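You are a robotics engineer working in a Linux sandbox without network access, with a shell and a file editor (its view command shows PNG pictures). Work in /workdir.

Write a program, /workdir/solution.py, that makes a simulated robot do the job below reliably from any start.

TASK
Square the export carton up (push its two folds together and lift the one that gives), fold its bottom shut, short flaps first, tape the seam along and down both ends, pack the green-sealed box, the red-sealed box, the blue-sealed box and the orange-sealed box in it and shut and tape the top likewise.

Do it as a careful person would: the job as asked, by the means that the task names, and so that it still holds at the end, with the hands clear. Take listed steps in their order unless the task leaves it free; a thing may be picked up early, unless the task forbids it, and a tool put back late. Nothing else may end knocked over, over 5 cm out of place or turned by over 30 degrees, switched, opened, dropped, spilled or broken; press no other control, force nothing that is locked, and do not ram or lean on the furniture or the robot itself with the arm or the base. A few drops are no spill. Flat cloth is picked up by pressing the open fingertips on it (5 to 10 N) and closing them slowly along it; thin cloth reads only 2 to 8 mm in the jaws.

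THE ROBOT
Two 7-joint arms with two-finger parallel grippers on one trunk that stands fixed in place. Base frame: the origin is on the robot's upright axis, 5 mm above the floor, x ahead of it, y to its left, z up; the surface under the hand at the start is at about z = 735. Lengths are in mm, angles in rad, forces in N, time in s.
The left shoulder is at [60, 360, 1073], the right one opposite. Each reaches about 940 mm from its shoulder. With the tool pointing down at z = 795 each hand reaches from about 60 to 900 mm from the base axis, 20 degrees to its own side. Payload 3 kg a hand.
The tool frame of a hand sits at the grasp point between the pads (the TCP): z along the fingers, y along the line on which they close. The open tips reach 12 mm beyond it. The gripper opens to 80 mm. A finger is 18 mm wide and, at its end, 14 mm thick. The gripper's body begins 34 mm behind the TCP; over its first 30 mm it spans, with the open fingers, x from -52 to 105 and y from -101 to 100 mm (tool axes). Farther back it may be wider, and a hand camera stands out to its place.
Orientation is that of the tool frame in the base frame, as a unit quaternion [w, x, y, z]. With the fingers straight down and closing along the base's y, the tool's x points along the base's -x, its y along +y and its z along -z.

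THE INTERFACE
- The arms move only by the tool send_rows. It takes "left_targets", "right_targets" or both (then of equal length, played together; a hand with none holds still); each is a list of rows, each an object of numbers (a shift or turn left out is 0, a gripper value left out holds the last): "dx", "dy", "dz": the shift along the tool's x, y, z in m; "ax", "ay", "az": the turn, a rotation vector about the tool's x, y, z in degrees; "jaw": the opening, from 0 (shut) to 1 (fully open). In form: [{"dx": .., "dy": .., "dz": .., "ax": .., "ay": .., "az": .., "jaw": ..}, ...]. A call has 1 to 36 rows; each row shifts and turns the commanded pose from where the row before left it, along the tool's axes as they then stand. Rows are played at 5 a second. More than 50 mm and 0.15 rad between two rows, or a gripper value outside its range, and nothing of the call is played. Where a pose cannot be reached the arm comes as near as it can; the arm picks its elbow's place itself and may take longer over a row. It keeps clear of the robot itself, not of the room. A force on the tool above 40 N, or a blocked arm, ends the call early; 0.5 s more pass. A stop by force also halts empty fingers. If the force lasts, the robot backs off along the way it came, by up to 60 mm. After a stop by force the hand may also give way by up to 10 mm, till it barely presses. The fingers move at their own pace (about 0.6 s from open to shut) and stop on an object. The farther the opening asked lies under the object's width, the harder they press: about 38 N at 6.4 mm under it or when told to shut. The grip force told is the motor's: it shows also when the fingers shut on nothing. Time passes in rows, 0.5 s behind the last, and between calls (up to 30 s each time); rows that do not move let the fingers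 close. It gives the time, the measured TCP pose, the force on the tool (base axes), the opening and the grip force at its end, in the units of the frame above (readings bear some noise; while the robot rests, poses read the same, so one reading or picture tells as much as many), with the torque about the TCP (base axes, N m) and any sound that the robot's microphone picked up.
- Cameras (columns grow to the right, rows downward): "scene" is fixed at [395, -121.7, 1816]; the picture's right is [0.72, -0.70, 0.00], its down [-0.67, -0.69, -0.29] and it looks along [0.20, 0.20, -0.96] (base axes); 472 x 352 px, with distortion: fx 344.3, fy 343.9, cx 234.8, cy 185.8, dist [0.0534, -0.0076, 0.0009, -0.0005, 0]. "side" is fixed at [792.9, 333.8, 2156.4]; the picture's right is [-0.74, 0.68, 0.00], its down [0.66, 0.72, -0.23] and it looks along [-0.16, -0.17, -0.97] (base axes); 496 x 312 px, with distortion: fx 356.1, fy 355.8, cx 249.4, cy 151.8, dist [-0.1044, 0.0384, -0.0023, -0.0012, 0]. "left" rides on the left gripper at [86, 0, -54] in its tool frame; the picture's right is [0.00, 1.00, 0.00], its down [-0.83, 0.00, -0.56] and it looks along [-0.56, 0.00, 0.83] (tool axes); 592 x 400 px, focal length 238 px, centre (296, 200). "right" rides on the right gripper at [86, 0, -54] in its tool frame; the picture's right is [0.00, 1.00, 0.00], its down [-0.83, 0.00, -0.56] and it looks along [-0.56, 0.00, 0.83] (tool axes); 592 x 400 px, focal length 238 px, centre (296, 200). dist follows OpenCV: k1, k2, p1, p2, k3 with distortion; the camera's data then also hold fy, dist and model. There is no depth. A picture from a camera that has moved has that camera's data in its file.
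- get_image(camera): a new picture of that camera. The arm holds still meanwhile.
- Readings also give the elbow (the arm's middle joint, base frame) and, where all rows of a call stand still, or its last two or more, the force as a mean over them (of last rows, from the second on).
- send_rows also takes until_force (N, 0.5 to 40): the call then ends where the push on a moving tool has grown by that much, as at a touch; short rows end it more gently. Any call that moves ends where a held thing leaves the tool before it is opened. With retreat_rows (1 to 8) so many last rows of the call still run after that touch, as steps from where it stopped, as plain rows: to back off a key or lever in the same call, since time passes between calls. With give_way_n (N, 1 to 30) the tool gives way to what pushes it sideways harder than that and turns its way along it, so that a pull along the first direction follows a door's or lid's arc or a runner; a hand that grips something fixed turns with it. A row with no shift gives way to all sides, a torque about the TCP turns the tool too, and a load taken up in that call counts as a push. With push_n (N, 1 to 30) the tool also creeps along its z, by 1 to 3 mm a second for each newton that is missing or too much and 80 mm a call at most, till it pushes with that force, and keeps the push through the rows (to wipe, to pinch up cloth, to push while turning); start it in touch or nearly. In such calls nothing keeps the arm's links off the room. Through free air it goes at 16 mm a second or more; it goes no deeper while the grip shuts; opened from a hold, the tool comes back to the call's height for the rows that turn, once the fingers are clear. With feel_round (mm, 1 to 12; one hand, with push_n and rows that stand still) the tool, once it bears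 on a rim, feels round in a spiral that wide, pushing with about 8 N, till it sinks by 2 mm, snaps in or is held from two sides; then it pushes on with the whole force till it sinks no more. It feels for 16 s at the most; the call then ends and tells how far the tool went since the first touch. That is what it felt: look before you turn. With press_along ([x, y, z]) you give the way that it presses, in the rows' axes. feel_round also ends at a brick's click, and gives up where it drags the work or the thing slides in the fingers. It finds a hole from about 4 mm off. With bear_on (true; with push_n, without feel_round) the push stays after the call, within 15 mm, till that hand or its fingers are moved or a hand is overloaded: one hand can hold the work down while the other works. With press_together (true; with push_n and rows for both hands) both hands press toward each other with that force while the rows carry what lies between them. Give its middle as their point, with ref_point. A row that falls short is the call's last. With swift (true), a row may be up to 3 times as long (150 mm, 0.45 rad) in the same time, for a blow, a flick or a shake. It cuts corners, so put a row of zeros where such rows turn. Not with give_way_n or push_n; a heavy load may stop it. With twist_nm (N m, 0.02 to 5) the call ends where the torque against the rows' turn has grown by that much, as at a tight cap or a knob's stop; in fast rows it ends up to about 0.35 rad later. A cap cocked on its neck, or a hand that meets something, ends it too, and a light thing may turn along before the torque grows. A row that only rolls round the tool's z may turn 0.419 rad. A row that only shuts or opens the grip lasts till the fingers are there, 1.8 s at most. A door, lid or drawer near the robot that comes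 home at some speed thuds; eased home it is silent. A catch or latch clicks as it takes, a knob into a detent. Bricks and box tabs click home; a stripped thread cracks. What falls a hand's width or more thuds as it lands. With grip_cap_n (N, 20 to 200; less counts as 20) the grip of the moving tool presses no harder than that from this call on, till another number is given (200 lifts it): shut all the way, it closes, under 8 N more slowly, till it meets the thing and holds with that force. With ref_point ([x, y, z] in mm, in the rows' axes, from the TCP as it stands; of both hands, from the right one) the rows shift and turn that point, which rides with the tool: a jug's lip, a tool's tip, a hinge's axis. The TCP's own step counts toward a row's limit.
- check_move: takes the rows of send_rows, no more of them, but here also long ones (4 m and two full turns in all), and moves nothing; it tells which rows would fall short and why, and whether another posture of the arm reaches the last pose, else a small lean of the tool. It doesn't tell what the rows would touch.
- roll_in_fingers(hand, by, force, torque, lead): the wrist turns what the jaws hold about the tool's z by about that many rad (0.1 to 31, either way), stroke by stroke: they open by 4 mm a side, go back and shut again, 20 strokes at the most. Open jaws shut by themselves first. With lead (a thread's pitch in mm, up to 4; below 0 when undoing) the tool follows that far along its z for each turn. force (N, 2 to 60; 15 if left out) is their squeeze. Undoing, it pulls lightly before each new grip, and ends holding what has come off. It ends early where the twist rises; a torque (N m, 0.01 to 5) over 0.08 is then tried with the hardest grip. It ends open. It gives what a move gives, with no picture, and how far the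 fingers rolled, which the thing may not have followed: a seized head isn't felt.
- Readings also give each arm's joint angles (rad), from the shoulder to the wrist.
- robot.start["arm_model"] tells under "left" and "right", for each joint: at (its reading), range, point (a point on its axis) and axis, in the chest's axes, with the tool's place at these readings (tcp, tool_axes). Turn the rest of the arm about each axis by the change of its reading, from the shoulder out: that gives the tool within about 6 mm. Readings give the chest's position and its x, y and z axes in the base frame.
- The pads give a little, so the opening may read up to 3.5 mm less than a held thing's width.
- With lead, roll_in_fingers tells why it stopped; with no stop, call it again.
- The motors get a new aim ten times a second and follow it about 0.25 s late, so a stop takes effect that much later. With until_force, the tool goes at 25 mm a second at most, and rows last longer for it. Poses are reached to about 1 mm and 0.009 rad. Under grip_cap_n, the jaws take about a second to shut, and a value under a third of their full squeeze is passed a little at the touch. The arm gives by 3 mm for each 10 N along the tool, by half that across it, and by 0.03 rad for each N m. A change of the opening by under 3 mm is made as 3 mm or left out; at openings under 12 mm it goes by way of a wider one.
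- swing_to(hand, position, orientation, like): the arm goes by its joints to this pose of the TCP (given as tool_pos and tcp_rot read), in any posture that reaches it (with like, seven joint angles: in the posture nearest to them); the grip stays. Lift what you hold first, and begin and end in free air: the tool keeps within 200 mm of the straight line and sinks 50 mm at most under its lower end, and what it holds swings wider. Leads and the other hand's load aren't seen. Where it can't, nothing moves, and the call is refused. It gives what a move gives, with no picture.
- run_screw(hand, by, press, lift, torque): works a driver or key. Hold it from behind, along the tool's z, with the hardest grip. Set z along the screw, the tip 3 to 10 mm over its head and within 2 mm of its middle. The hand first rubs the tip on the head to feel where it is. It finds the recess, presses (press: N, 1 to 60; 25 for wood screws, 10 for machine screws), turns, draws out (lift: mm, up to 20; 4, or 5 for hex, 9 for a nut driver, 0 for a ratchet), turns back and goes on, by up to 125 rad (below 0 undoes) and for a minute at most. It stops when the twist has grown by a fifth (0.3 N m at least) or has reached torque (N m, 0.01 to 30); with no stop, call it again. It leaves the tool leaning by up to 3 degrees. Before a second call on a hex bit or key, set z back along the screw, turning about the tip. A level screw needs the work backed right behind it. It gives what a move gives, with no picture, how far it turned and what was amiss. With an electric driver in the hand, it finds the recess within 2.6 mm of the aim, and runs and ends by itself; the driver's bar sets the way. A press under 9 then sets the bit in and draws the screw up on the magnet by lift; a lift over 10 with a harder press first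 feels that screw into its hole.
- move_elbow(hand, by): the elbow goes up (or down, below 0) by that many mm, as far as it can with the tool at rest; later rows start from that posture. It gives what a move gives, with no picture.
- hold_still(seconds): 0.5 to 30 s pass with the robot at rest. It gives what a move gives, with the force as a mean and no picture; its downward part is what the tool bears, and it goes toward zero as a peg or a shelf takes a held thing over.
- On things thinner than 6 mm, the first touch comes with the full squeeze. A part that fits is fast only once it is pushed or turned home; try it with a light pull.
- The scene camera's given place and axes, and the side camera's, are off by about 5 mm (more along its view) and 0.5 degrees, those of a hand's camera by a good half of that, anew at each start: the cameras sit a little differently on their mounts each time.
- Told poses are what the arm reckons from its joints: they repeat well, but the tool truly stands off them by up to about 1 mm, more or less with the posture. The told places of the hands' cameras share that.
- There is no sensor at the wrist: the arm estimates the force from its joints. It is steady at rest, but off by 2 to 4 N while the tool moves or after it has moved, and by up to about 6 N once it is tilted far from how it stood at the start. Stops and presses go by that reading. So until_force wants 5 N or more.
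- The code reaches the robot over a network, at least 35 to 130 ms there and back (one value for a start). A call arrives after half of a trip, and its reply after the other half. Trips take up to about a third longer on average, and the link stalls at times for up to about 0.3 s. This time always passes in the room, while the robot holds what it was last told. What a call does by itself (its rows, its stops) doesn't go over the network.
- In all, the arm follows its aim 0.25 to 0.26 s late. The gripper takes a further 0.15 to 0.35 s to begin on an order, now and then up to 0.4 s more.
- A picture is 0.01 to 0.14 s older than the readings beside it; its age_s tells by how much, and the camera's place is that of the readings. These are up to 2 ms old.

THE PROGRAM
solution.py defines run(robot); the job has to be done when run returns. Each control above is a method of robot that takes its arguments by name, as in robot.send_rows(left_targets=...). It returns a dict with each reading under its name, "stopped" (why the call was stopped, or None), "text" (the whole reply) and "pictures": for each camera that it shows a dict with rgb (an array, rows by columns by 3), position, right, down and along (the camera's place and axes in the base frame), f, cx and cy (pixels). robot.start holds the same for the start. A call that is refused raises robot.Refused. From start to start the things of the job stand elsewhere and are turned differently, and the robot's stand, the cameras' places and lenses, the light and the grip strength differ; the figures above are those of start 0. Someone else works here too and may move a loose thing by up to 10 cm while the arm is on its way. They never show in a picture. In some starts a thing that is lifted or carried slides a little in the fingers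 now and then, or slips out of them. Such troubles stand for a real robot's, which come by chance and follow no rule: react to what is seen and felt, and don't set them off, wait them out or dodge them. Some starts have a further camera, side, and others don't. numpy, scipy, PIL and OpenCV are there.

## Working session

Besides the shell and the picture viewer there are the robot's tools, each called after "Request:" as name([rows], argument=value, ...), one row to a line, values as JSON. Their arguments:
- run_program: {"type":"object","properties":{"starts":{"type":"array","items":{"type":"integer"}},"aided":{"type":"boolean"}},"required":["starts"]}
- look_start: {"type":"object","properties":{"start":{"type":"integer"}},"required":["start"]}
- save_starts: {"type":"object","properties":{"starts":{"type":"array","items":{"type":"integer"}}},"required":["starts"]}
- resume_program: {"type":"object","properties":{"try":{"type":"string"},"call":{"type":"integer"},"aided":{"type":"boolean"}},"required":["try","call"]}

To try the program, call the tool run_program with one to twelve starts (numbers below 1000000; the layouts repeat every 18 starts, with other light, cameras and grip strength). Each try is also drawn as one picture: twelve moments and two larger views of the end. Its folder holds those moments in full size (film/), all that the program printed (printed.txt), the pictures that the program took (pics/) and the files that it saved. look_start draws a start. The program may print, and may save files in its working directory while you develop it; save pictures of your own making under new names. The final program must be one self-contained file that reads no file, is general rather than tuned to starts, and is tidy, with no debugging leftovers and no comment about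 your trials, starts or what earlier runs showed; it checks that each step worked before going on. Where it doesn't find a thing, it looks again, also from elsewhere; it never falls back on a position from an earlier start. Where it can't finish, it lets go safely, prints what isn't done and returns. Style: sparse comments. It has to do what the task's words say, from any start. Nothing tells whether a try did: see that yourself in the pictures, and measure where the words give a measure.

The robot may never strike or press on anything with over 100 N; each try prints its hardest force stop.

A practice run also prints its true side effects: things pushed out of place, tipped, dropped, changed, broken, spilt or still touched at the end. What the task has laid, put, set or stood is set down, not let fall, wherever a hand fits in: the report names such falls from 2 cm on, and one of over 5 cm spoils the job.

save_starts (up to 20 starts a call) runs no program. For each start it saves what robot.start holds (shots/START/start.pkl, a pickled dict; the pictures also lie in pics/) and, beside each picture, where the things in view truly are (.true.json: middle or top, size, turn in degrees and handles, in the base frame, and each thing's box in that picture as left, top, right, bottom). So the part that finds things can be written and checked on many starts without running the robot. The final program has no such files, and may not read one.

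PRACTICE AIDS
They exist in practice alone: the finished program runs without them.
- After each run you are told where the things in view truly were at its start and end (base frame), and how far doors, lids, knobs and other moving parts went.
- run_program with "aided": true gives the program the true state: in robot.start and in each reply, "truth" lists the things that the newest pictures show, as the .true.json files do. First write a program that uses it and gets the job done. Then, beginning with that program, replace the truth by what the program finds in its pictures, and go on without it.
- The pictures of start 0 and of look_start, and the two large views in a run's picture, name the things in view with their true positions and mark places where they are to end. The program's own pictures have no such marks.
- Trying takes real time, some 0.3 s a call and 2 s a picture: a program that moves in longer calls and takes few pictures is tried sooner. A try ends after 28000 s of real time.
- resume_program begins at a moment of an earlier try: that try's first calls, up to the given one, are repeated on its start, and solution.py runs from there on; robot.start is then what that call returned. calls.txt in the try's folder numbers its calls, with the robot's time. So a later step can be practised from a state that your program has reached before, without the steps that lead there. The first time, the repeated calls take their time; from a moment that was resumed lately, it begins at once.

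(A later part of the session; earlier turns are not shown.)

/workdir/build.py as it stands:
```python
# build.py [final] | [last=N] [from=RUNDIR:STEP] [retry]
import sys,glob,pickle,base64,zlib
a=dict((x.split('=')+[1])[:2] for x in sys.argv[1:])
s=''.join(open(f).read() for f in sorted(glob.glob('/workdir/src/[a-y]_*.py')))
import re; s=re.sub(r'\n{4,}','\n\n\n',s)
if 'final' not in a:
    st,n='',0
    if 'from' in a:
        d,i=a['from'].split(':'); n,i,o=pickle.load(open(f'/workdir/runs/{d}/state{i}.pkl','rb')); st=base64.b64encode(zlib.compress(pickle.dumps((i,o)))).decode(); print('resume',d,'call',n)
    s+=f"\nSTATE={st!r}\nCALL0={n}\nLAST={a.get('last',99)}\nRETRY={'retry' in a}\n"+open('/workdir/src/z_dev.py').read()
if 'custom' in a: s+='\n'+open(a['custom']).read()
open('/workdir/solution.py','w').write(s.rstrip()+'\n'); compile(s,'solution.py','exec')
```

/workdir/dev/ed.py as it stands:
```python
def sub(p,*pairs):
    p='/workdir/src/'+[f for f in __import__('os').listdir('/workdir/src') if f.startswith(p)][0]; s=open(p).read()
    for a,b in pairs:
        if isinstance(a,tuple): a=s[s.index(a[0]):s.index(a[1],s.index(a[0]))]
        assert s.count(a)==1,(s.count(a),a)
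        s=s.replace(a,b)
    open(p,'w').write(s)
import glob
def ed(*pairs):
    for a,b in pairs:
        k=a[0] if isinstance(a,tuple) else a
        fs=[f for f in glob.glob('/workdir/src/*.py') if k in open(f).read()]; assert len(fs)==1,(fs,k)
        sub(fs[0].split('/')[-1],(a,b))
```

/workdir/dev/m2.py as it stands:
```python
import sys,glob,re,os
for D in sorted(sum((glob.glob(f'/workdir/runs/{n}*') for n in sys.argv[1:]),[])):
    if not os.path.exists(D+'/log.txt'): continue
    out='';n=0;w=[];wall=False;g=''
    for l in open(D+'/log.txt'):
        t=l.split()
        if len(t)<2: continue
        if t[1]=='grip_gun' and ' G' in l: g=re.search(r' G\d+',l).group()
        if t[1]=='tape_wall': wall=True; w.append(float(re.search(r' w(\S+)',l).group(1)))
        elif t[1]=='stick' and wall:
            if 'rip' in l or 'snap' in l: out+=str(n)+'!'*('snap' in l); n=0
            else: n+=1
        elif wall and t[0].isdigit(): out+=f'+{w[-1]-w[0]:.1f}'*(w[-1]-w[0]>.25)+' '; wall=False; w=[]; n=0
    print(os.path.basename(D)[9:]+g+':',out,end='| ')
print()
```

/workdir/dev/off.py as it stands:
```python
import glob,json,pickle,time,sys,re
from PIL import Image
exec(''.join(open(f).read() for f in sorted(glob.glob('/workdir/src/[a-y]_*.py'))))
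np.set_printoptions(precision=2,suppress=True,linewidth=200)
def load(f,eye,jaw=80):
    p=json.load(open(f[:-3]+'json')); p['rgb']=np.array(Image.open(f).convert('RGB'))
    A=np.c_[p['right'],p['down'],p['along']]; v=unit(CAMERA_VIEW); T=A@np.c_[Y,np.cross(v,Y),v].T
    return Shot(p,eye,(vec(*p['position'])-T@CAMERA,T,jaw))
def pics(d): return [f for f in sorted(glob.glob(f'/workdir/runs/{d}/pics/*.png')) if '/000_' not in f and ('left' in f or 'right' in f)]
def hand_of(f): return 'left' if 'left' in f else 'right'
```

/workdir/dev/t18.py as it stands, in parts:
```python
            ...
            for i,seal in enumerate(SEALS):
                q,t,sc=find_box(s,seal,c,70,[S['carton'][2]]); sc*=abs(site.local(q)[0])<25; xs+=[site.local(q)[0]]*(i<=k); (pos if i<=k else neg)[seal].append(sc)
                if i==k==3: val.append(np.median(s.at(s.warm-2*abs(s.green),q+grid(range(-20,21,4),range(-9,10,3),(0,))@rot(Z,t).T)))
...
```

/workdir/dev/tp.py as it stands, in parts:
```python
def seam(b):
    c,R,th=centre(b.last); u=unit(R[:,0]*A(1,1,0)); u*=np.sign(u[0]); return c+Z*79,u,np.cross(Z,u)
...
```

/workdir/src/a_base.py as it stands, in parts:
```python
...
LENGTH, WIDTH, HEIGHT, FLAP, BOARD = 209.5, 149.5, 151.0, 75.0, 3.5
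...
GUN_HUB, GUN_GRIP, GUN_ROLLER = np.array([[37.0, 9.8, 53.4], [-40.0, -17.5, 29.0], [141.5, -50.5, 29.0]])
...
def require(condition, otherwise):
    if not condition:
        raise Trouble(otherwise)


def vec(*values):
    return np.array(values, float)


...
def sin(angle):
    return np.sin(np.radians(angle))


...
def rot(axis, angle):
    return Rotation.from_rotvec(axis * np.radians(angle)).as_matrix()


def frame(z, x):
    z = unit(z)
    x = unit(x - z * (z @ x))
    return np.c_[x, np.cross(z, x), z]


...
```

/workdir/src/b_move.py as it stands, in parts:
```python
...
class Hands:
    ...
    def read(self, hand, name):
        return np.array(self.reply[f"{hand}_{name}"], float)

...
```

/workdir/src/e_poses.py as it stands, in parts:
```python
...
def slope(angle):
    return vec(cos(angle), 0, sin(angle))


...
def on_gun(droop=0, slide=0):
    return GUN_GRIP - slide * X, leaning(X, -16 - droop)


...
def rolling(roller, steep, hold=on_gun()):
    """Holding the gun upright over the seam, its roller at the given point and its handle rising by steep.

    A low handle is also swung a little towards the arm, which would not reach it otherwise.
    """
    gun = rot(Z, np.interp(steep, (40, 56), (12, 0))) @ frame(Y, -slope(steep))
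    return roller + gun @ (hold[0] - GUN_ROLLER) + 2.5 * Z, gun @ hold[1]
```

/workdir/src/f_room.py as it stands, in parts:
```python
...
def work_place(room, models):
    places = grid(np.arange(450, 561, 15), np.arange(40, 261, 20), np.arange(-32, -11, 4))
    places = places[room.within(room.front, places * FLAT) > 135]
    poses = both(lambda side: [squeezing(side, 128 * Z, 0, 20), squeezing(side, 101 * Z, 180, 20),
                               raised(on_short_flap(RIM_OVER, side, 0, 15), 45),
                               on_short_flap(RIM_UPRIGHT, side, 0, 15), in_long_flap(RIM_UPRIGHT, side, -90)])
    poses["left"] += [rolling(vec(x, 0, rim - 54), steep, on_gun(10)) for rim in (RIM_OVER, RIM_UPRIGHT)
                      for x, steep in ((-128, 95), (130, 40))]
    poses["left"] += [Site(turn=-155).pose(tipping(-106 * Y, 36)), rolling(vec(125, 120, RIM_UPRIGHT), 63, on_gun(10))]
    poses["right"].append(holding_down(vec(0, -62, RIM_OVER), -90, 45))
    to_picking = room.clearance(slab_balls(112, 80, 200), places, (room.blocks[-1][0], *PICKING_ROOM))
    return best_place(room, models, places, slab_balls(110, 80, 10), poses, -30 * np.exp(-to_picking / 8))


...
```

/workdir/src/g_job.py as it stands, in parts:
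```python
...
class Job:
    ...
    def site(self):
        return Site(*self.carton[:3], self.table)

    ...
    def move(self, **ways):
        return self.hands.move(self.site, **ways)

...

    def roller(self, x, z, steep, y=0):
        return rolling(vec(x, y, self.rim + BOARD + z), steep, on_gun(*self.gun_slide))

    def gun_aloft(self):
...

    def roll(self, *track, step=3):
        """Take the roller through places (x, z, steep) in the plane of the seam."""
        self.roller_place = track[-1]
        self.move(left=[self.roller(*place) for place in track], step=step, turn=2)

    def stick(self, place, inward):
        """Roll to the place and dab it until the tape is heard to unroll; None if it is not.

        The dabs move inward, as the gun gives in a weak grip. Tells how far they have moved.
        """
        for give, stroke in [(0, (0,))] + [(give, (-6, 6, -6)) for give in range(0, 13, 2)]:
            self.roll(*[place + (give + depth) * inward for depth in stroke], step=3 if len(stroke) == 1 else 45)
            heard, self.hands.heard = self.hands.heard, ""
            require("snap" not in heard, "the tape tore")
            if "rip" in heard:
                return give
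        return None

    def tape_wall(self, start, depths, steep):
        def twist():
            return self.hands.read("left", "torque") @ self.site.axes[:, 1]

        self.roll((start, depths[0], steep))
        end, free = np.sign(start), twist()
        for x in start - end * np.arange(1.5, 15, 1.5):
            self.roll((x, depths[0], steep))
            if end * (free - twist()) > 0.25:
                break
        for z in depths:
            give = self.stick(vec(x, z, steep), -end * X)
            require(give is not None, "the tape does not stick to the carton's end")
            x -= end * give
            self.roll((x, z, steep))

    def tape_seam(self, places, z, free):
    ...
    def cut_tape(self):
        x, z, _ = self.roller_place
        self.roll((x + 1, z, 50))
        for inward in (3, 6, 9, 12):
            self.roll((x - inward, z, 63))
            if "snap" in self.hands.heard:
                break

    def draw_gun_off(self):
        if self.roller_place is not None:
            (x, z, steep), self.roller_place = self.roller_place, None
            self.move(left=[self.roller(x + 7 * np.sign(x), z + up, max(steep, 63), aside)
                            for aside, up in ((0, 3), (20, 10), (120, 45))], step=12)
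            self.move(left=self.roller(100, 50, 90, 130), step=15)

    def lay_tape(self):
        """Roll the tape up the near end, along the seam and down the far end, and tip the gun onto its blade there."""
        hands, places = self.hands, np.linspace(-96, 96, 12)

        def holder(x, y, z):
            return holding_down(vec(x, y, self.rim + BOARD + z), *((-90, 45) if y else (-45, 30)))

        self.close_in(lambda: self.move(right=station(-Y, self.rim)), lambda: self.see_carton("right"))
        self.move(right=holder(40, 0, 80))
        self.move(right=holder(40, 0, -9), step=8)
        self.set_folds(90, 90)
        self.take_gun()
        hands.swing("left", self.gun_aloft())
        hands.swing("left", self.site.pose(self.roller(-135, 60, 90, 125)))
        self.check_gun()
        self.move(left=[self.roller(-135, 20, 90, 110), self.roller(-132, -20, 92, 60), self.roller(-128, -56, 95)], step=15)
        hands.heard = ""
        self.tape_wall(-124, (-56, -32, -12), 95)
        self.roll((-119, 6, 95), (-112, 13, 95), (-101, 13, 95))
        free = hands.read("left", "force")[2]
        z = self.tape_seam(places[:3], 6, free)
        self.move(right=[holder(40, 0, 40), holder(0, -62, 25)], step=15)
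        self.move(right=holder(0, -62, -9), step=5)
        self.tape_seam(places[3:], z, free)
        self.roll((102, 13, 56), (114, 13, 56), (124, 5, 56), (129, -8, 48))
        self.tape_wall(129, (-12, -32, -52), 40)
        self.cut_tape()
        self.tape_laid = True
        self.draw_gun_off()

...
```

```bash
cd /workdir && cat src/z_dev.py | head -100; cat dev/c32.py; ls runs | tail -8; python3 dev/m2.py 142
```

```text
# ---- DEV ONLY
import builtins, pickle, base64, zlib, sys, traceback
np.set_printoptions(precision=1,suppress=True,linewidth=250)
def print(*a):
    with open('log.txt','a') as f: builtins.print(*a,file=f)
I=lambda v:'['+' '.join(str(int(round(x))) for x in v)+']'
class Spy:
    def __init__(s,r): s.r=r; s.start=r.start; s.Refused=r.Refused; s.n=CALL0; s.truth={}; s.pics=0
    def __getattr__(s,name):
        def f(**k):
            s.n+=1
            if s.n>1500: raise SystemError('too many calls')
            try: r=getattr(s.r,name)(**k)
            except s.Refused as e: print(f'  {s.n} {name} REFUSED',[x.name for x in traceback.extract_stack() if hasattr(Job,x.name)][-2:],str(e)[:200]); raise
            if name=='get_image': s.pics+=1; s.truth.update({t['name'].replace('export carton ',''):t for t in r.get('truth',[])})
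            else:
                s.truth={}
                fr=[x for x in traceback.extract_stack() if hasattr(Job,x.name) and x.name not in('move','close_in','roll')]
                hs=[h for h in SIDES if h+'_targets' in k or k.get('hand')==h] or SIDES
                ex=[l.split('; the commanded')[0].replace('the force on the tool changed by as much as was asked','touch')[:200] for l in r['text'].split('\n') if l and not l.startswith(('hardest','time_s','left_','right_','chest','stops so','left joints allow','right joints allow'))]
                o=''
                with open('q.txt','a') as fq: builtins.print(s.n,name,fr[-1].name if fr else '',r['time_s'],*[I(np.degrees(r[h+'_joint angles']))+I(r[h+'_elbow'])+I(r[h+'_tool_pos']) for h in SIDES],file=fq)
                if getattr(JOB,'room',None):
                    P=JOB.hands.models['left'].forward(np.array(r['left_joint angles']))[2]; gap=JOB.room.within(JOB.room.wall,P[[2,3,4]])
                    if gap.min()<105: o+=f' WALL{I(gap)}'
                if name!='send_rows': o+=' '+name[:5]
                for h in hs:
                    q=np.degrees(r[h+'_joint angles']); lim=np.degrees(np.array(s.start['arm_model'][h]['range']).T) if 'arm_model' in s.start else LIM
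                    odd=abs(sin(q[2])*sin(q[1]))>.4 or min((q-lim[0]).min(),(lim[1]-q).min())<3
                    o+=f" {h[0]} F{I(r[h+'_force'])} w{r[h+'_gripper_width']:.1f}"+(f" Q{I(q)}" if odd else '')
                    if fr and fr[-1].name in('grip_gun','lay_tape'): o+=f" G{r[h+'_grip_force']:.0f}"
                    if h=='left' and any('lay_tape' in x.name for x in fr) and JOB.carton is not None: o+=f" T{r[h+'_torque']@JOB.site.axes[:,1]:.2f}"
                if fr and any('tape' in x.name for x in fr) and r.get('truth') and 'left' in JOB.hands.loaded:
                    try:
                        t={t['name'].replace('export carton ',''):t for t in r['truth']}; S=JOB.site; c,R,_=true_carton(t); u=R[:,0]*np.sign(R[:,0]@S.axes[:,0])
                        o+=f" c{I(S.local(c)-(JOB.rim-75.5)*Z)} yaw{heading(u@S.axes):.0f} "+' '.join(f"{v['now']:.0f}" for n,v in sorted(t.items()) if 'flap' in n and abs(v['now']-90)>1 and ('bottom' in n)==(JOB.lie=='over'))
                        g=t.get('red tape gun')
                        if g: P=np.array(r['left_tool_pos']); G=Rotation.from_quat(np.roll(r['left_tcp_rot'],-1)).as_matrix()@on_gun()[1].T; o+=f" in{I((vec(*g['centre'])-P)@G+GUN_GRIP-29*Z)}"
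                        if g and g['tilt']>80:
                            a=S.local(vec(*g['centre'])); d=S.local(vec(*g['handles'][0]))-a; st=np.degrees(np.arctan2(d[2],d[0]))+10.3
                            o+=f" gun{I(a+frame(Y,-slope(st))@(GUN_ROLLER*FLAT)-(JOB.rim+BOARD)*Z)} st{st:.0f}"
                    except Exception as e: o+=' ?'
                th=[t for t in r.get('truth',[]) if t['name'].endswith('left wall')]
                if fr and fr[-1].name=='open_carton' and r.get('truth'):
                    try:
                        c,R,a=true_carton({t['name'].replace('export carton ',''):t for t in r['truth']}); S=JOB.site; d=R@(LENGTH*X+WIDTH*slope(a))/2
                        o+=f" near{I(S.local(c-d))} far{I(S.local(c+d))} L{I(S.local(vec(*r['left_tool_pos']))[::2])} R{I(S.local(vec(*r['right_tool_pos']))[::2])}"
                    except Exception: pass
                print(f"  {s.n} {fr[-1].name if fr else ''}"+o,f"th{th[0]['now']:.0f}" if th and fr and fr[-1].name in('square_up','open_carton','follow') else '',*ex)
            return r
        return f
LIM=np.array([[-164,-99,-164,6,-164,-33,-209],[164,99,164,174,164,179,119]])
def true_carton(t):
    th=None
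    for n in('left wall','right wall','back wall'):
        if n in t: th=t[n]['now'] if n!='back wall' else 180-t[n]['now']
    d=vec(WIDTH*cos(th),0,WIDTH*sin(th)); C=vec(LENGTH,0,0); M={'left wall':d,'back wall':C+d,'right wall':C}; n=vec(sin(th),0,-cos(th))*1.75
    for e,s in(('top',1),('bottom',-1)):
        M.update({f'front {e} flap':C/2+s*75.5*Y-1.75*Z,f'back {e} flap':C/2+d+s*75.5*Y+1.75*Z,f'left {e} flap':d/2+s*72*Y-n,f'right {e} flap':C+d/2+s*72*Y+n})
    a=np.array([M[n] for n in M if n in t]); q=np.array([t[n]['pivot'] for n in M if n in t]); R=Rotation.align_vectors(q-q.mean(0),a-a.mean(0))[0].as_matrix()
    return q.mean(0)-R@a.mean(0)+R@(C+d)/2,R,th
def spy_on():
    global fit
    _fit=fit; _init=Shot.__init__
    def init(s,p,e,h): _init(s,p,e,h); s.hand=h
    Shot.__init__=init
    for fn in('find_fallen_gun','gun_shift','rolling_over_place'):
        def logged(*a,_f=globals()[fn],_n=fn):
            r=_f(*a); print('#',_n,r); return r
        globals()[fn]=logged
    def tape_tint(shot,site,p,_f=globals()['tape_tint']):
        print('# tint',I(100*_f(shot,site,p if len(p)>2 else p[0]+grid((0,),(0,),range(5,-66,-10))))); return _f(shot,site,p)
    globals()['tape_tint']=tape_tint
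    def fit(*a,**k):
        r=_fit(*a,**k)
        if getattr(fit,'fresh',1) or r[1]>fit.last[1][1]+.06: fit.last=(a,r); fit.fresh=0
        return r
    def wrap_(name,tell):
        old=getattr(Job,name)
        def new(self,*a,**k):
            fit.fresh=1
            try: return old(self,*a,**k)
            finally:
                try: print('*',name,f'p{self.hands.robot.pics} m{fit.last[1][1]:.2f}',*tell(self,self.hands.robot.truth,*a))
                except Exception as e: print('*',name,'?',repr(e))
        setattr(Job,name,new)
    def carton(self,t,*a):
        (shots,_,model,*_),(s,m)=fit.last; yield s[:5]; yield I(s[5:13])
        pickle.dump(([(x.place,x.eye.gain,x.eye.mount,x.hand) for x in shots],fit.last[0][3],fit.last[0][4],s,self.lie,self.table,t),open(f'see{self.hands.robot.pics}.pkl','wb'))
        if m<.4:
            ims=[]
            for x in shots[:2]:
                im=np.uint8(np.clip(x.rgb-8,0,255)).copy()
                for p in x.pixels(rim_points(model(s[:13]))[outline(x,model(s[:13]))[0]]): cv2.circle(im,tuple(np.int32(np.clip(p+.5,-1e4,1e4)).tolist()),1,(255,0,0),-1)
                ims.append(im)
            cv2.imwrite(f'fit{self.hands.robot.pics}.png',np.hstack(ims)[...,::-1])
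        if t:
            c,R,th=true_carton(t); yaw=heading(R[:,1])-90 if self.lie=='lying' else heading(R[:,0])
            yield 'err'; yield np.r_[(vec(*s[:2],0)-c*FLAT)@rot(Z,s[2])[:,:2],wrap(s[2]-yaw,180)]; yield f'th{th:.0f} z{c[2]-self.table:.1f}'
            yield ' '.join(f"{''.join(w[0] for w in n.split()[:2])}{v['now']:.0f}" for n,v in sorted(t.items()) if 'flap' in n and abs(v['now'])>2.5 and abs(v['now']-90)>1)
def prep(job):
    job.carton[:3]=450.4,56.1,-23.9; job.gun_slide=vec(11,0); job.gun_seat=vec(-2,3); job.hands.loaded.add('left'); job.gun_taken=True; job.set_folds(90,90)
    a=job.site.pose(job.roller(129,-8,48)); print('aim off',a[0]-job.hands.pose('left')[0]); job.hands.aim['left']=a[:2]; job.hands.heard=''
def custom(job):
    prep(job); H=job.hands
    def go(x,z,st,tw):
        p,R=on_gun(*job.gun_slide); H.heard=''
        job.move(left=rolling(vec(x,0,job.rim+BOARD+z),st,(p,rot(Z,tw)@R)),step=3,turn=2); print('      ^',x,z,st,round(tw,1)); return H.heard
    a=rolling(vec(0,0,0),40); b=rolling(vec(0,0,0),40,(on_gun()[0],rot(Z,5)@on_gun()[1])); sg=-np.sign((b[1]@a[1].T@(-a[0])+a[0])[0]); print('sign',sg)
    def lay_tape():
        go(129,-12,40,0); go(121,-12,40,0); tw=0
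        for z in (-12,-32,-52):
            for k in range(10):
                if go(121,z,40,sg*tw): break
                tw+=.8
            tw-=.8
        for st in range(42,64,2):
            if 'snap' in go(122,-52,st,sg*(tw-2)): break
    lay_tape()
138_start215
138_start216
139_start215
140_start215
141_start215
142_start207
142_start215
142_start216
207 G30: 700+0.6 111!+0.3 111 111+0.3 | 215 G21: 111 131+1.0 | 216 G20: 111 22!+0.8 111 21!+1.2 111 41!+1.2 112 70!+2.4 112 41!+1.2 111 43!+1.2 | 
```

```bash
cd /workdir && sed -i 's/(pos if i<=k else neg)\[seal\].append(sc)/(pos if i==k else neg if i>k else {seal:[]})[seal].append(sc)/' dev/t18.py && python3 dev/t18.py 132 133 12
```

```text
green 18 pos [0.78 0.78 0.79 0.79] neg [] station [0.62 0.64 0.64 0.64]
red 18 pos [0.78 0.81 0.82 0.82] neg [0. 0. 0. 0.] station [0.27 0.3  0.32 0.32]
blue 18 pos [0.68 0.69 0.69 0.69] neg [0. 0. 0. 0.] station [0.6  0.66 0.66 0.67]
orange 18 pos [0.66 0.74 0.76 0.76] neg [0.11 0.11 0.11 0.12] station [0.81 0.85 0.87 0.87]
-2.676458801316726 9.775209951373647
```

```bash
cd /workdir && awk '/lay_tape/{n++} n>=1' runs/142_start216/log.txt | grep -v "^\*" | head -75 | cut -c1-150
```

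```text
  170 lay_tape r F[0 1 1] w80.0 G0 
  172 lay_tape r F[0 0 2] w80.0 G0 
  173 lay_tape r F[-1 2 17] w78.8 G0 
  174 hover_over_gun l F[0 -1 -1] w80.0 T-0.22 
  176 grip_gun l F[0 -1 0] w49.9 G0 T-0.08 
  177 grip_gun l F[0 -2 1] w49.9 G0 T-0.09 
  178 grip_gun l F[-1 -2 1] w21.8 G21 T0.08 
  180 grip_gun l F[-1 -1 -6] w21.8 G21 T0.09 c[1 -5 1] yaw1  in[1 0 -7] 
  182 lay_tape swing l F[1 -2 -6] w21.8 G20 T0.10 c[1 -5 1] yaw0  in[1 0 -8] 
  183 lay_tape swing l F[4 0 -3] w21.8 G21 T-0.02 c[1 -5 1] yaw0  in[1 0 -8] gun[-135 124 62] st90 
  185 lay_tape l F[4 2 -1] w21.8 G21 T0.07 c[1 -5 1] yaw0  in[0 -1 -8] gun[-129 0 -53] st95 
  186 tape_wall l F[2 1 -2] w21.8 T0.01 c[1 -5 1] yaw0  in[1 0 -7] gun[-125 0 -53] st95 
  187 tape_wall l F[3 2 -1] w21.8 T-0.07 c[1 -5 1] yaw0  in[1 0 -7] gun[-124 0 -53] st95 
  188 tape_wall l F[3 1 -1] w21.8 T-0.05 c[1 -5 1] yaw0  in[1 0 -7] gun[-123 -1 -53] st95 
  189 tape_wall l F[2 1 -1] w21.8 T-0.10 c[1 -5 1] yaw0  in[2 0 -7] gun[-121 0 -54] st95 
  190 tape_wall l F[2 2 -1] w21.8 T-0.03 c[1 -5 1] yaw0  in[1 -1 -7] gun[-119 0 -53] st95 
  191 tape_wall l F[0 2 -1] w21.8 T0.39 c[1 -5 1] yaw0  in[1 0 -8] gun[-120 -1 -54] st94 
  192 stick l F[0 2 -1] w21.8 T0.40 c[1 -5 1] yaw0  in[1 0 -8] gun[-120 -1 -54] st94 
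  193 stick l F[4 0 -1] w21.8 T0.14 c[1 -5 1] yaw0  in[1 -1 -7] gun[-121 -1 -53] st95  heard: rip
  194 tape_wall l F[0 2 -2] w21.8 T0.35 c[1 -5 1] yaw0  in[1 0 -7] gun[-120 -1 -54] st94 
  195 stick l F[0 2 -3] w21.8 T0.46 c[1 -5 1] yaw0  in[1 0 -8] gun[-119 -1 -30] st94 
  196 stick l F[4 2 -3] w21.8 T-0.01 c[1 -5 1] yaw0  in[1 0 -7] gun[-123 -1 -30] st95  heard: rip
  197 tape_wall l F[-1 2 -3] w21.8 T0.21 c[1 -5 1] yaw0  in[1 0 -7] gun[-121 0 -31] st94 
  198 stick l F[1 2 -4] w21.8 T0.24 c[1 -5 1] yaw0  in[2 0 -7] gun[-121 0 -11] st94 
  199 stick l F[4 2 -2] w21.8 T0.11 c[1 -5 1] yaw0  in[2 0 -7] gun[-123 -1 -10] st95  heard: rip
  200 tape_wall l F[0 3 -2] w21.8 T0.31 c[1 -5 1] yaw0  in[2 0 -7] gun[-120 -1 -11] st94 
  201 lay_tape l F[1 2 -2] w21.8 G21 T-0.23 c[1 -5 1] yaw1  in[2 0 -7] gun[-100 -1 16] st95 
  202 stick l F[1 2 6] w21.8 T-0.38 c[1 -5 1] yaw1  in[2 0 -7] gun[-95 -1 11] st95  heard: rip
  203 stick l F[1 3 7] w21.8 T-0.21 c[1 -5 1] yaw0  in[2 -1 -8] gun[-76 -1 11] st92  heard: rip
  204 stick l F[-1 1 6] w21.8 T-0.19 c[1 -5 1] yaw0  in[2 0 -7] gun[-61 -1 11] st87  heard: rip
  205 lay_tape r F[1 3 1] w80.0 G0 c[1 -4 1] yaw1  in[1 0 -7] gun[-61 0 11] st87 
  206 lay_tape r F[1 2 20] w80.0 G0 c[1 -4 1] yaw1  in[1 -1 -7] gun[-59 0 11] st88 
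  207 stick l F[-1 1 6] w21.8 T-0.27 c[1 -4 1] yaw1  in[2 0 -7] gun[-44 0 10] st83  heard: rip
  208 stick l F[0 1 8] w21.8 T-0.23 c[1 -4 1] yaw1  in[2 0 -7] gun[-27 -1 11] st80  heard: rip
  209 stick l F[2 2 6] w21.8 T-0.08 c[1 -4 1] yaw1  in[1 0 -7] gun[-10 0 11] st76  heard: rip
  210 stick l F[1 3 6] w21.8 T0.02 c[1 -4 1] yaw1  in[2 0 -7] gun[7 -1 11] st73  heard: rip
  211 stick l F[1 2 7] w21.8 T0.11 c[1 -4 1] yaw1  in[2 0 -7] gun[23 -1 11] st69  heard: rip
  212 stick l F[2 2 4] w21.8 T-0.08 c[1 -4 1] yaw1  in[2 0 -8] gun[44 -1 11] st66  heard: rip
  213 stick l F[3 2 5] w21.8 T0.23 c[1 -4 1] yaw1  in[2 0 -8] gun[58 -1 11] st62  heard: rip
  214 stick l F[2 0 3] w21.8 T0.11 c[1 -4 1] yaw1  in[2 0 -7] gun[78 0 10] st59  heard: rip
  215 stick l F[2 2 6] w21.8 T0.05 c[1 -4 1] yaw1  in[2 0 -7] gun[93 0 11] st55  heard: rip
  216 lay_tape l F[3 -1 -1] w21.8 G21 T-0.26 c[1 -5 1] yaw1  in[2 0 -8] gun[128 5 -6] st48 
  217 tape_wall l F[3 2 -1] w21.8 T-0.36 c[1 -5 1] yaw1  in[2 0 -7] gun[129 14 -12] st41 
  218 tape_wall l F[4 2 -2] w21.8 T-0.33 c[1 -5 1] yaw1  in[2 -1 -7] gun[129 15 -12] st41 
  219 tape_wall l F[4 2 -2] w21.8 T-0.32 c[1 -5 1] yaw1  in[2 -1 -7] gun[127 15 -12] st41 
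  220 tape_wall l F[3 2 -2] w21.8 T-0.38 c[1 -5 1] yaw1  in[2 0 -7] gun[125 15 -12] st41 
  221 tape_wall l F[3 2 -1] w21.8 T-0.44 c[1 -5 1] yaw1  in[2 0 -7] gun[125 14 -12] st41 
  222 tape_wall l F[4 1 -1] w21.8 T-0.59 c[1 -5 1] yaw1  in[2 0 -7] gun[124 15 -12] st41 
  223 tape_wall l F[5 0 -1] w22.2 T-0.77 c[1 -5 1] yaw1  in[2 0 -8] gun[123 14 -12] st41 
  224 stick l F[5 1 -1] w22.2 T-0.75 c[1 -5 1] yaw1  in[2 0 -7] gun[123 14 -12] st41 
  225 stick l F[3 2 -1] w22.2 T-0.40 c[1 -5 1] yaw1  in[3 -1 -7] gun[130 15 -14] st42 
  226 stick l F[3 2 0] w22.6 T-0.39 c[1 -5 1] yaw1  in[3 -2 -7] gun[130 15 -15] st43  heard: rip
  227 tape_wall l F[4 1 0] w22.6 T-0.36 c[1 -5 1] yaw1  in[4 -2 -7] gun[125 15 -17] st43 
  228 stick l F[3 1 0] w22.6 T-0.45 c[1 -5 1] yaw1  in[3 -3 -7] gun[125 15 -37] st43 
  229 stick l F[3 1 -1] w22.6 T-0.38 c[1 -5 1] yaw1  in[3 -2 -7] gun[131 15 -36] st43 
  230 stick l F[3 1 -1] w23.0 T-0.32 c[1 -5 1] yaw1  in[3 -2 -7] gun[129 15 -38] st43  heard: snap
Trying to tape the bottom: the tape tore
  231 draw_gun_off l F[3 0 -2] w23.0 
  232 draw_gun_off l F[4 0 -2] w22.2 
  233 park_right r F[1 2 1] w80.0 
  234 park_right swing r F[0 0 0] w80.0 
  235 park_right r F[0 0 0] w80.0 
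  236 put_gun_back swing l F[0 -2 -5] w21.8 
  238 hover_over_gun swing l F[1 -2 -3] w21.8 
  239 put_gun_back l F[-2 0 0] w21.8 
  240 put_gun_back l F[0 0 1] w49.9 
  241 put_gun_back l F[0 -1 -1] w80.0 
  243 put_gun_back swing l F[1 0 -1] w80.0 
  244 back_off l F[1 -2 -2] w80.0 
  245 stations l F[0 -2 -1] w80.0 
  246 stations swing l F[1 1 0] w80.0 
  247 stations swing r F[1 -1 1] w80.0 
  248 stations l F[1 0 0] w80.0 r F[1 -1 1] w80.0 
  251 over_gun swing l F[0 -2 0] w80.0 
  252 over_gun l F[-2 -3 0] w80.0 
```

```bash
cd /workdir && cp -r src src_bak142 && python3 - <<'E'
exec(open('/workdir/dev/ed.py').read())
ed(('''    gun = rot(Z, np.interp(steep, (40, 56), (12, 0))) @ frame(Y, -slope(steep))
    return roller + gun @ (hold[0] - GUN_ROLLER) + 2.5 * Z, gun @ hold[1]
''','''    gun = rot(Z, np.interp(steep, (34, 56), (16, 0))) @ frame(Y, -slope(steep))
    return roller + vec(0, 25, 2.5) + gun @ (hold[0] - GUN_ROLLER - 25 * Z), gun @ hold[1]
'''),
('((-128, 95), (130, 40))','((-128, 95), (125, 34))'),
('''    def roller(self, x, z, steep, y=0):
        return rolling(vec(x, y, self.rim + BOARD + z), steep, on_gun(*self.gun_slide))
''','''    def roller(self, x, z, steep, twist=0, y=0):
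        grip, turn = on_gun(*self.gun_slide)
        return rolling(vec(x, y, self.rim + BOARD + z), steep, (grip, rot(Z, twist) @ turn))
'''),
('''    def roll(self, *track, step=3):
        """Take the roller through places (x, z, steep) in the plane of the seam."""
        self.roller_place = track[-1]
        self.move(left=[self.roller(*place) for place in track], step=step, turn=2)
''','''    def roll(self, *track, step=3, turn=2):
        """Take the roller through places (x, z, steep[, twist of the wrist]) in the plane of the seam."""
        self.roller_place = track[-1]
        self.move(left=[self.roller(*place) for place in track], step=step, turn=turn)
'''),
('''        """Roll to the place and dab it until the tape is heard to unroll; None if it is not.

        The dabs move inward, as the gun gives in a weak grip. Tells how far they have moved.
        """
        for give, stroke in [(0, (0,))] + [(give, (-6, 6, -6)) for give in range(0, 13, 2)]:
            self.roll(*[place + (give + depth) * inward for depth in stroke], step=3 if len(stroke) == 1 else 45)
            heard, self.hands.heard = self.hands.heard, ""
            require("snap" not in heard, "the tape tore")
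            if "rip" in heard:
                return give
        return None

    def tape_wall(self, start, depths, steep):
        def twist():
            return self.hands.read("left", "torque") @ self.site.axes[:, 1]

        self.roll((start, depths[0], steep))
        end, free = np.sign(start), twist()
        for x in start - end * np.arange(1.5, 15, 1.5):
            self.roll((x, depths[0], steep))
            if end * (free - twist()) > 0.25:
                break
        for z in depths:
            give = self.stick(vec(x, z, steep), -end * X)
            require(give is not None, "the tape does not stick to the carton's end")
            x -= end * give
            self.roll((x, z, steep))
''','''        """Roll to the place and dab it ever harder until the tape is heard to unroll; None if it is not.

        Tells by how much the dabs were deepened, which is what the gun has given in a weak grip.
        """
        def unrolled():
            heard, self.hands.heard = self.hands.heard, ""
            require("snap" not in heard, "the tape tore")
            return "rip" in heard

        self.roll(place)
        if unrolled():
            return 0
        for give in range(0, 13, 2):
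            self.roll(*[place + (give + depth) * inward for depth in (-6, 6, -6)], step=45, turn=7)
            if unrolled():
                return give
        return None

    def tape_wall(self, start, depths, steep):
        def torque():
            return self.hands.read("left", "torque") @ self.site.axes[:, 1]

        self.roll((start, depths[0], steep))
        end, free = np.sign(start), torque()
        for x in start - end * np.arange(1.5, 15, 1.5):
            self.roll((x, depths[0], steep))
            if end * (free - torque()) > 0.25:
                break
        twist, twist_per_mm = 0, end * 0.31 / sin(steep + 10)
        for z in depths:
            give = self.stick(vec(x, z, steep, twist), vec(0, 0, 0, twist_per_mm))
            require(give is not None, "the tape does not stick to the carton's end")
            twist += give * twist_per_mm
            self.roll((x, z, steep, twist))
'''),
('''        x, z, _ = self.roller_place
        self.roll((x + 1, z, 50))
        for inward in (3, 6, 9, 12):
            self.roll((x - inward, z, 63))
''','''        x, z, _, twist = self.roller_place
        self.roll((x + 4, z, 50, twist))
        for inward in range(-2, 11, 3):
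            self.roll((x - inward, z, 63, twist))
'''),
('''            (x, z, steep), self.roller_place = self.roller_place, None
            self.move(left=[self.roller(x + 7 * np.sign(x), z + up, max(steep, 63), aside)
''','''            (x, z, steep), self.roller_place = self.roller_place[:3], None
            self.move(left=[self.roller(x + 7 * np.sign(x), z + up, max(steep, 63), y=aside)
'''),
('self.roller(100, 50, 90, 130)','self.roller(100, 50, 90, y=130)'),
('self.roller(-135, 60, 90, 125)','self.roller(-135, 60, 90, y=125)'),
('''        self.move(left=[self.roller(-135, 20, 90, 110), self.roller(-132, -20, 92, 60), self.roller(-128, -56, 95)], step=15)
''','''        self.move(left=[self.roller(-135, 20, 90, y=110), self.roller(-132, -20, 92, y=60), self.roller(-128, -59, 95)], step=15)
'''),
('self.tape_wall(-124, (-56, -32, -12), 95)','self.tape_wall(-124, (-59, -32, -12), 95)'),
('(124, 5, 56), (129, -8, 48))','(124, 5, 56), (126, -8, 48))'),
('self.tape_wall(129, (-12, -32, -52), 40)','self.tape_wall(124, (-12, -32, -52), 34)'))
E
grep -n "self.roller(" src/*.py | cut -c1-170; python3 build.py last=9 retry
```

```text
src/g_job.py:521:        self.move(left=[self.roller(*place) for place in track], step=step, turn=turn)
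src/g_job.py:579:            self.move(left=[self.roller(x + 7 * np.sign(x), z + up, max(steep, 63), y=aside)
src/g_job.py:581:            self.move(left=self.roller(100, 50, 90, y=130), step=15)
src/g_job.py:596:        hands.swing("left", self.site.pose(self.roller(-135, 60, 90, y=125)))
src/g_job.py:598:        self.move(left=[self.roller(-135, 20, 90, y=110), self.roller(-132, -20, 92, y=60), self.roller(-128, -59, 95)], step=15)
```

Request:
run_program(starts=[216,215,207], aided=true)

```text
start 216: the program ran to its end; ended at 660 s after 325 calls; force stops 8, the hardest at 52 N; side effects: none; picture: runs/143_start216/film.png
truly, at the start (base frame, mm): green-sealed box middle [736.0, -183.0, 801.0], turned 87.0 degrees; export carton inside top [621.0, 240.0, 812.0], turned -119.0 degrees; red-sealed box middle [678.0, -178.0, 801.0], turned 87.0 degrees; blue-sealed box middle [620.0, -177.0, 801.0], turned 87.0 degrees; orange-sealed box middle [562.0, -172.0, 801.0], turned 87.0 degrees; export carton back bottom flap middle [510.0, 131.0, 744.0], turned to 0.0 degrees (shut 90.0, open 0.0); ribbed foam stand middle [649.0, -178.0, 751.0], turned 87.0 degrees; export carton back wall middle [609.0, 76.0, 744.0], turned to 178.0 degrees (shut 90.0, open 0.0); export carton front bottom flap middle [582.0, 262.0, 735.0], turned to 0.0 degrees (shut 90.0, open 0.0); export carton left bottom flap middle [600.0, 286.0, 742.0], turned to 0.0 degrees (shut 90.0, open 0.0); export carton right wall middle [595.0, 49.0, 738.0], turned to 2.0 degrees (shut 90.0, open 0.0); export carton left wall middle [696.0, 233.0, 742.0], turned to 2.0 degrees (shut 90.0, open 0.0); export carton back top flap middle [709.0, 21.0, 744.0], turned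 to 0.0 degrees (shut 90.0, open 0.0)
truly, at the end (base frame, mm): export carton middle [434.0, 7.0, 885.0], turned -22.0 degrees; green-sealed box middle [736.0, -183.0, 801.0], turned 87.0 degrees; export carton inside top [463.0, 78.0, 955.0], turned -22.0 degrees; red-sealed box middle [678.0, -178.0, 801.0], turned 87.0 degrees; blue-sealed box middle [620.0, -177.0, 801.0], turned 87.0 degrees; orange-sealed box middle [562.0, -172.0, 801.0], turned 87.0 degrees; export carton front bottom flap middle [448.0, 42.0, 961.0], turned to 90.3 degrees (shut 90.0, open 0.0); export carton back bottom flap middle [478.0, 113.0, 961.0], turned to 90.2 degrees (shut 90.0, open 0.0); export carton left bottom flap middle [400.0, 104.0, 957.0], turned to 90.0 degrees (shut 90.0, open 0.0); export carton right bottom flap middle [527.0, 52.0, 957.0], turned to 90.0 degrees (shut 90.0, open 0.0); export carton back wall middle [493.0, 149.0, 885.0], turned to 90.5 degrees (shut 90.0, open 0.0); export carton left wall middle [364.0, 118.0, 885.0], turned to 89.5 degrees (shut 90.0, open 0.0); export carton right wall middle [562.0, 37.0, 885.0], turned to 89.5 degrees (shut 90.0, open 0.0); export carton front top flap middle [434.0, 8.0, 771.0], turned to 1.5 degrees (shut 90.0, open 0.0); export carton back top flap middle [493.0, 148.0, 771.0], turned to 0.5 degrees (shut 90.0, open 0.0); export carton left top flap middle [365.0, 118.0, 775.0], turned to 1.3 degrees (shut 90.0, open 0.0)
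truly, parts that move: export carton back bottom flap turns from 90 (shut) to 0 (open) degrees: 0 at the start, -91.4 to 90.3 on the way, 90.2 at the end; export carton back wall turns from 90 (shut) to 0 (open) degrees: 178 at the start, 45 to 178 on the way, 90.5 at the end; export carton front bottom flap turns from 90 (shut) to 0 (open) degrees: 0 at the start, -91.7 to 90.3 on the way, 90.3 at the end; export carton left bottom flap turns from 90 (shut) to 0 (open) degrees: 0 at the start, -1.5 to 141.9 on the way, 90 at the end; export carton right wall turns from 90 (shut) to 0 (open) degrees: 2 at the start, 2 to 89.9 on the way, 89.5 at the end; export carton left wall turns from 90 (shut) to 0 (open) degrees: 2 at the start, 2 to 135 on the way, 89.5 at the end; export carton back top flap turns from 90 (shut) to 0 (open) degrees: 0 at the start, -1 to 2.1 on the way, 0.5 at the end; export carton left top flap turns from 90 (shut) to 0 (open) degrees: 0 at the start, 0 to 1.4 on the way, 1.3 at the end

start 215: the program ran to its end; ended at 543 s after 260 calls; force stops 0; side effects: none; picture: runs/143_start215/film.png
truly, at the start (base frame, mm): green-sealed box middle [570.0, -189.0, 811.0], turned -175.0 degrees; export carton inside top [580.0, 155.0, 822.0], turned -153.0 degrees; red-sealed box middle [573.0, -247.0, 811.0], turned -175.0 degrees; blue-sealed box middle [580.0, -305.0, 811.0], turned -175.0 degrees; orange-sealed box middle [583.0, -363.0, 811.0], turned -175.0 degrees; ribbed foam stand middle [577.0, -276.0, 761.0], turned -175.0 degrees; export carton left bottom flap middle [588.0, 205.0, 752.0], turned to 0.0 degrees (shut 90.0, open 0.0); export carton front bottom flap middle [560.0, 195.0, 746.0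], turned to 0.0 degrees (shut 90.0, open 0.0); export carton left wall middle [639.0, 107.0, 752.0], turned to 2.0 degrees (shut 90.0, open 0.0); export carton back bottom flap middle [426.0, 126.0, 755.0], turned to 0.0 degrees (shut 90.0, open 0.0); export carton back wall middle [478.0, 25.0, 755.0], turned to 178.0 degrees (shut 90.0, open 0.0); export carton right wall middle [451.0, 11.0, 748.0], turned to 2.0 degrees (shut 90.0, open 0.0); export carton left top flap middle [689.0, 9.0, 752.0], turned to 0.0 degrees (shut 90.0, open 0.0); export carton right top flap middle [502.0, -87.0, 748.0], turned to -0.0 degrees (shut 90.0, open 0.0); export carton front top flap middle [664.0, -8.0, 746.0], turned to 0.0 degrees (shut 90.0, open 0.0); export carton back top flap middle [530.0, -76.0, 755.0], turned to 0.0 degrees (shut 90.0, open 0.0)
truly, at the end (base frame, mm): export carton middle [411.0, -14.0, 895.0], turned -29.0 degrees; green-sealed box middle [570.0, -189.0, 811.0], turned -175.0 degrees; export carton inside top [449.0, 53.0, 965.0], turned -29.0 degrees; red-sealed box middle [573.0, -247.0, 811.0], turned -175.0 degrees; blue-sealed box middle [580.0, -305.0, 811.0], turned -175.0 degrees; orange-sealed box middle [583.0, -363.0, 811.0], turned -175.0 degrees; export carton front bottom flap middle [430.0, 19.0, 971.0], turned to 90.3 degrees (shut 90.0, open 0.0); export carton back bottom flap middle [469.0, 86.0, 971.0], turned to 90.2 degrees (shut 90.0, open 0.0); export carton left bottom flap middle [389.0, 86.0, 967.0], turned to 90.0 degrees (shut 90.0, open 0.0); export carton right bottom flap middle [509.0, 19.0, 967.0], turned to 90.0 degrees (shut 90.0, open 0.0); export carton back wall middle [488.0, 120.0, 895.0], turned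 to 90.5 degrees (shut 90.0, open 0.0); export carton left wall middle [356.0, 105.0, 895.0], turned to 89.5 degrees (shut 90.0, open 0.0); export carton right wall middle [543.0, 1.0, 895.0], turned to 89.5 degrees (shut 90.0, open 0.0); export carton front top flap middle [412.0, -13.0, 782.0], turned to 1.5 degrees (shut 90.0, open 0.0); export carton back top flap middle [487.0, 119.0, 782.0], turned to 0.7 degrees (shut 90.0, open 0.0); export carton left top flap middle [357.0, 105.0, 786.0], turned to 1.3 degrees (shut 90.0, open 0.0)
truly, parts that move: export carton left bottom flap turns from 90 (shut) to 0 (open) degrees: 0 at the start, 0 to 139.9 on the way, 90 at the end; export carton front bottom flap turns from 90 (shut) to 0 (open) degrees: 0 at the start, -91.6 to 90.3 on the way, 90.3 at the end; export carton left wall turns from 90 (shut) to 0 (open) degrees: 2 at the start, 2 to 135 on the way, 89.5 at the end; export carton back bottom flap turns from 90 (shut) to 0 (open) degrees: 0 at the start, -91.2 to 90.3 on the way, 90.2 at the end; export carton back wall turns from 90 (shut) to 0 (open) degrees: 178 at the start, 45 to 178 on the way, 90.5 at the end; export carton right wall turns from 90 (shut) to 0 (open) degrees: 2 at the start, 2 to 89.6 on the way, 89.5 at the end; export carton left top flap turns from 90 (shut) to 0 (open) degrees: 0 at the start, 0 to 1.4 on the way, 1.3 at the end; export carton right top flap turns from 90 (shut) to 0 (open) degrees: -0 at the start, -0 to 0.1 on the way, 0.1 at the end

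start 207: the program ran to its end; ended at 564 s after 274 calls; force stops 0; side effects: none; picture: runs/143_start207/film.png
truly, at the start (base frame, mm): green-sealed box middle [757.0, -89.0, 812.0], turned -164.0 degrees; export carton inside top [470.0, 300.0, 824.0], turned -124.0 degrees; red-sealed box middle [770.0, -145.0, 812.0], turned -164.0 degrees; blue-sealed box middle [788.0, -200.0, 812.0], turned -164.0 degrees; orange-sealed box middle [802.0, -257.0, 812.0], turned -164.0 degrees; export carton left top flap middle [636.0, 225.0, 753.0], turned to 0.0 degrees (shut 90.0, open 0.0); export carton left wall middle [545.0, 286.0, 753.0], turned to 2.0 degrees (shut 90.0, open 0.0); export carton front top flap middle [622.0, 198.0, 747.0], turned to 0.0 degrees (shut 90.0, open 0.0); export carton left bottom flap middle [453.0, 347.0, 753.0], turned to 0.0 degrees (shut 90.0, open 0.0); ribbed foam stand middle [780.0, -172.0, 762.0], turned -164.0 degrees; export carton back top flap middle [539.0, 73.0, 756.0], turned to 0.0 degrees (shut 90.0, open 0.0); export carton back wall middle [444.0, 137.0, 756.0], turned to 178.0 degrees (shut 90.0, open 0.0); export carton front bottom flap middle [433.0, 324.0, 747.0], turned to 0.0 degrees (shut 90.0, open 0.0)
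truly, at the end (base frame, mm): export carton middle [476.0, -41.0, 897.0], turned -15.0 degrees; green-sealed box middle [757.0, -89.0, 812.0], turned -164.0 degrees; export carton inside top [495.0, 33.0, 966.0], turned -15.0 degrees; red-sealed box middle [770.0, -145.0, 812.0], turned -164.0 degrees; blue-sealed box middle [788.0, -200.0, 812.0], turned -164.0 degrees; orange-sealed box middle [802.0, -257.0, 812.0], turned -164.0 degrees; export carton back bottom flap middle [506.0, 70.0, 972.0], turned to 90.2 degrees (shut 90.0, open 0.0); export carton front bottom flap middle [486.0, -4.0, 972.0], turned to 90.3 degrees (shut 90.0, open 0.0); export carton right bottom flap middle [562.0, 16.0, 968.0], turned to 90.0 degrees (shut 90.0, open 0.0); export carton left bottom flap middle [429.0, 50.0, 968.0], turned to 90.0 degrees (shut 90.0, open 0.0); export carton back wall middle [515.0, 107.0, 897.0], turned to 90.3 degrees (shut 90.0, open 0.0); export carton right wall middle [599.0, 6.0, 897.0], turned to 89.7 degrees (shut 90.0, open 0.0); export carton left wall middle [392.0, 60.0, 897.0], turned to 89.7 degrees (shut 90.0, open 0.0); export carton front top flap middle [476.0, -41.0, 783.0], turned to 0.7 degrees (shut 90.0, open 0.0); export carton back top flap middle [515.0, 106.0, 783.0], turned to 1.8 degrees (shut 90.0, open 0.0); export carton right top flap middle [599.0, 6.0, 787.0], turned to -0.0 degrees (shut 90.0, open 0.0)
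truly, parts that move: export carton left top flap turns from 90 (shut) to 0 (open) degrees: 0 at the start, 0 to 1.4 on the way, 1.3 at the end; export carton left wall turns from 90 (shut) to 0 (open) degrees: 2 at the start, 2 to 135 on the way, 89.7 at the end; export carton front top flap turns from 90 (shut) to 0 (open) degrees: 0 at the start, 0 to 4.8 on the way, 0.7 at the end; export carton left bottom flap turns from 90 (shut) to 0 (open) degrees: 0 at the start, 0 to 139.4 on the way, 90 at the end; export carton back top flap turns from 90 (shut) to 0 (open) degrees: 0 at the start, -0.3 to 1.8 on the way, 1.8 at the end; export carton back wall turns from 90 (shut) to 0 (open) degrees: 178 at the start, 45 to 178 on the way, 90.3 at the end; export carton front bottom flap turns from 90 (shut) to 0 (open) degrees: 0 at the start, -90.9 to 90.3 on the way, 90.3 at the end; export carton back bottom flap turns from 90 (shut) to 0 (open) degrees: 0 at the start, -90.8 to 90.3 on the way, 90.2 at the end
```

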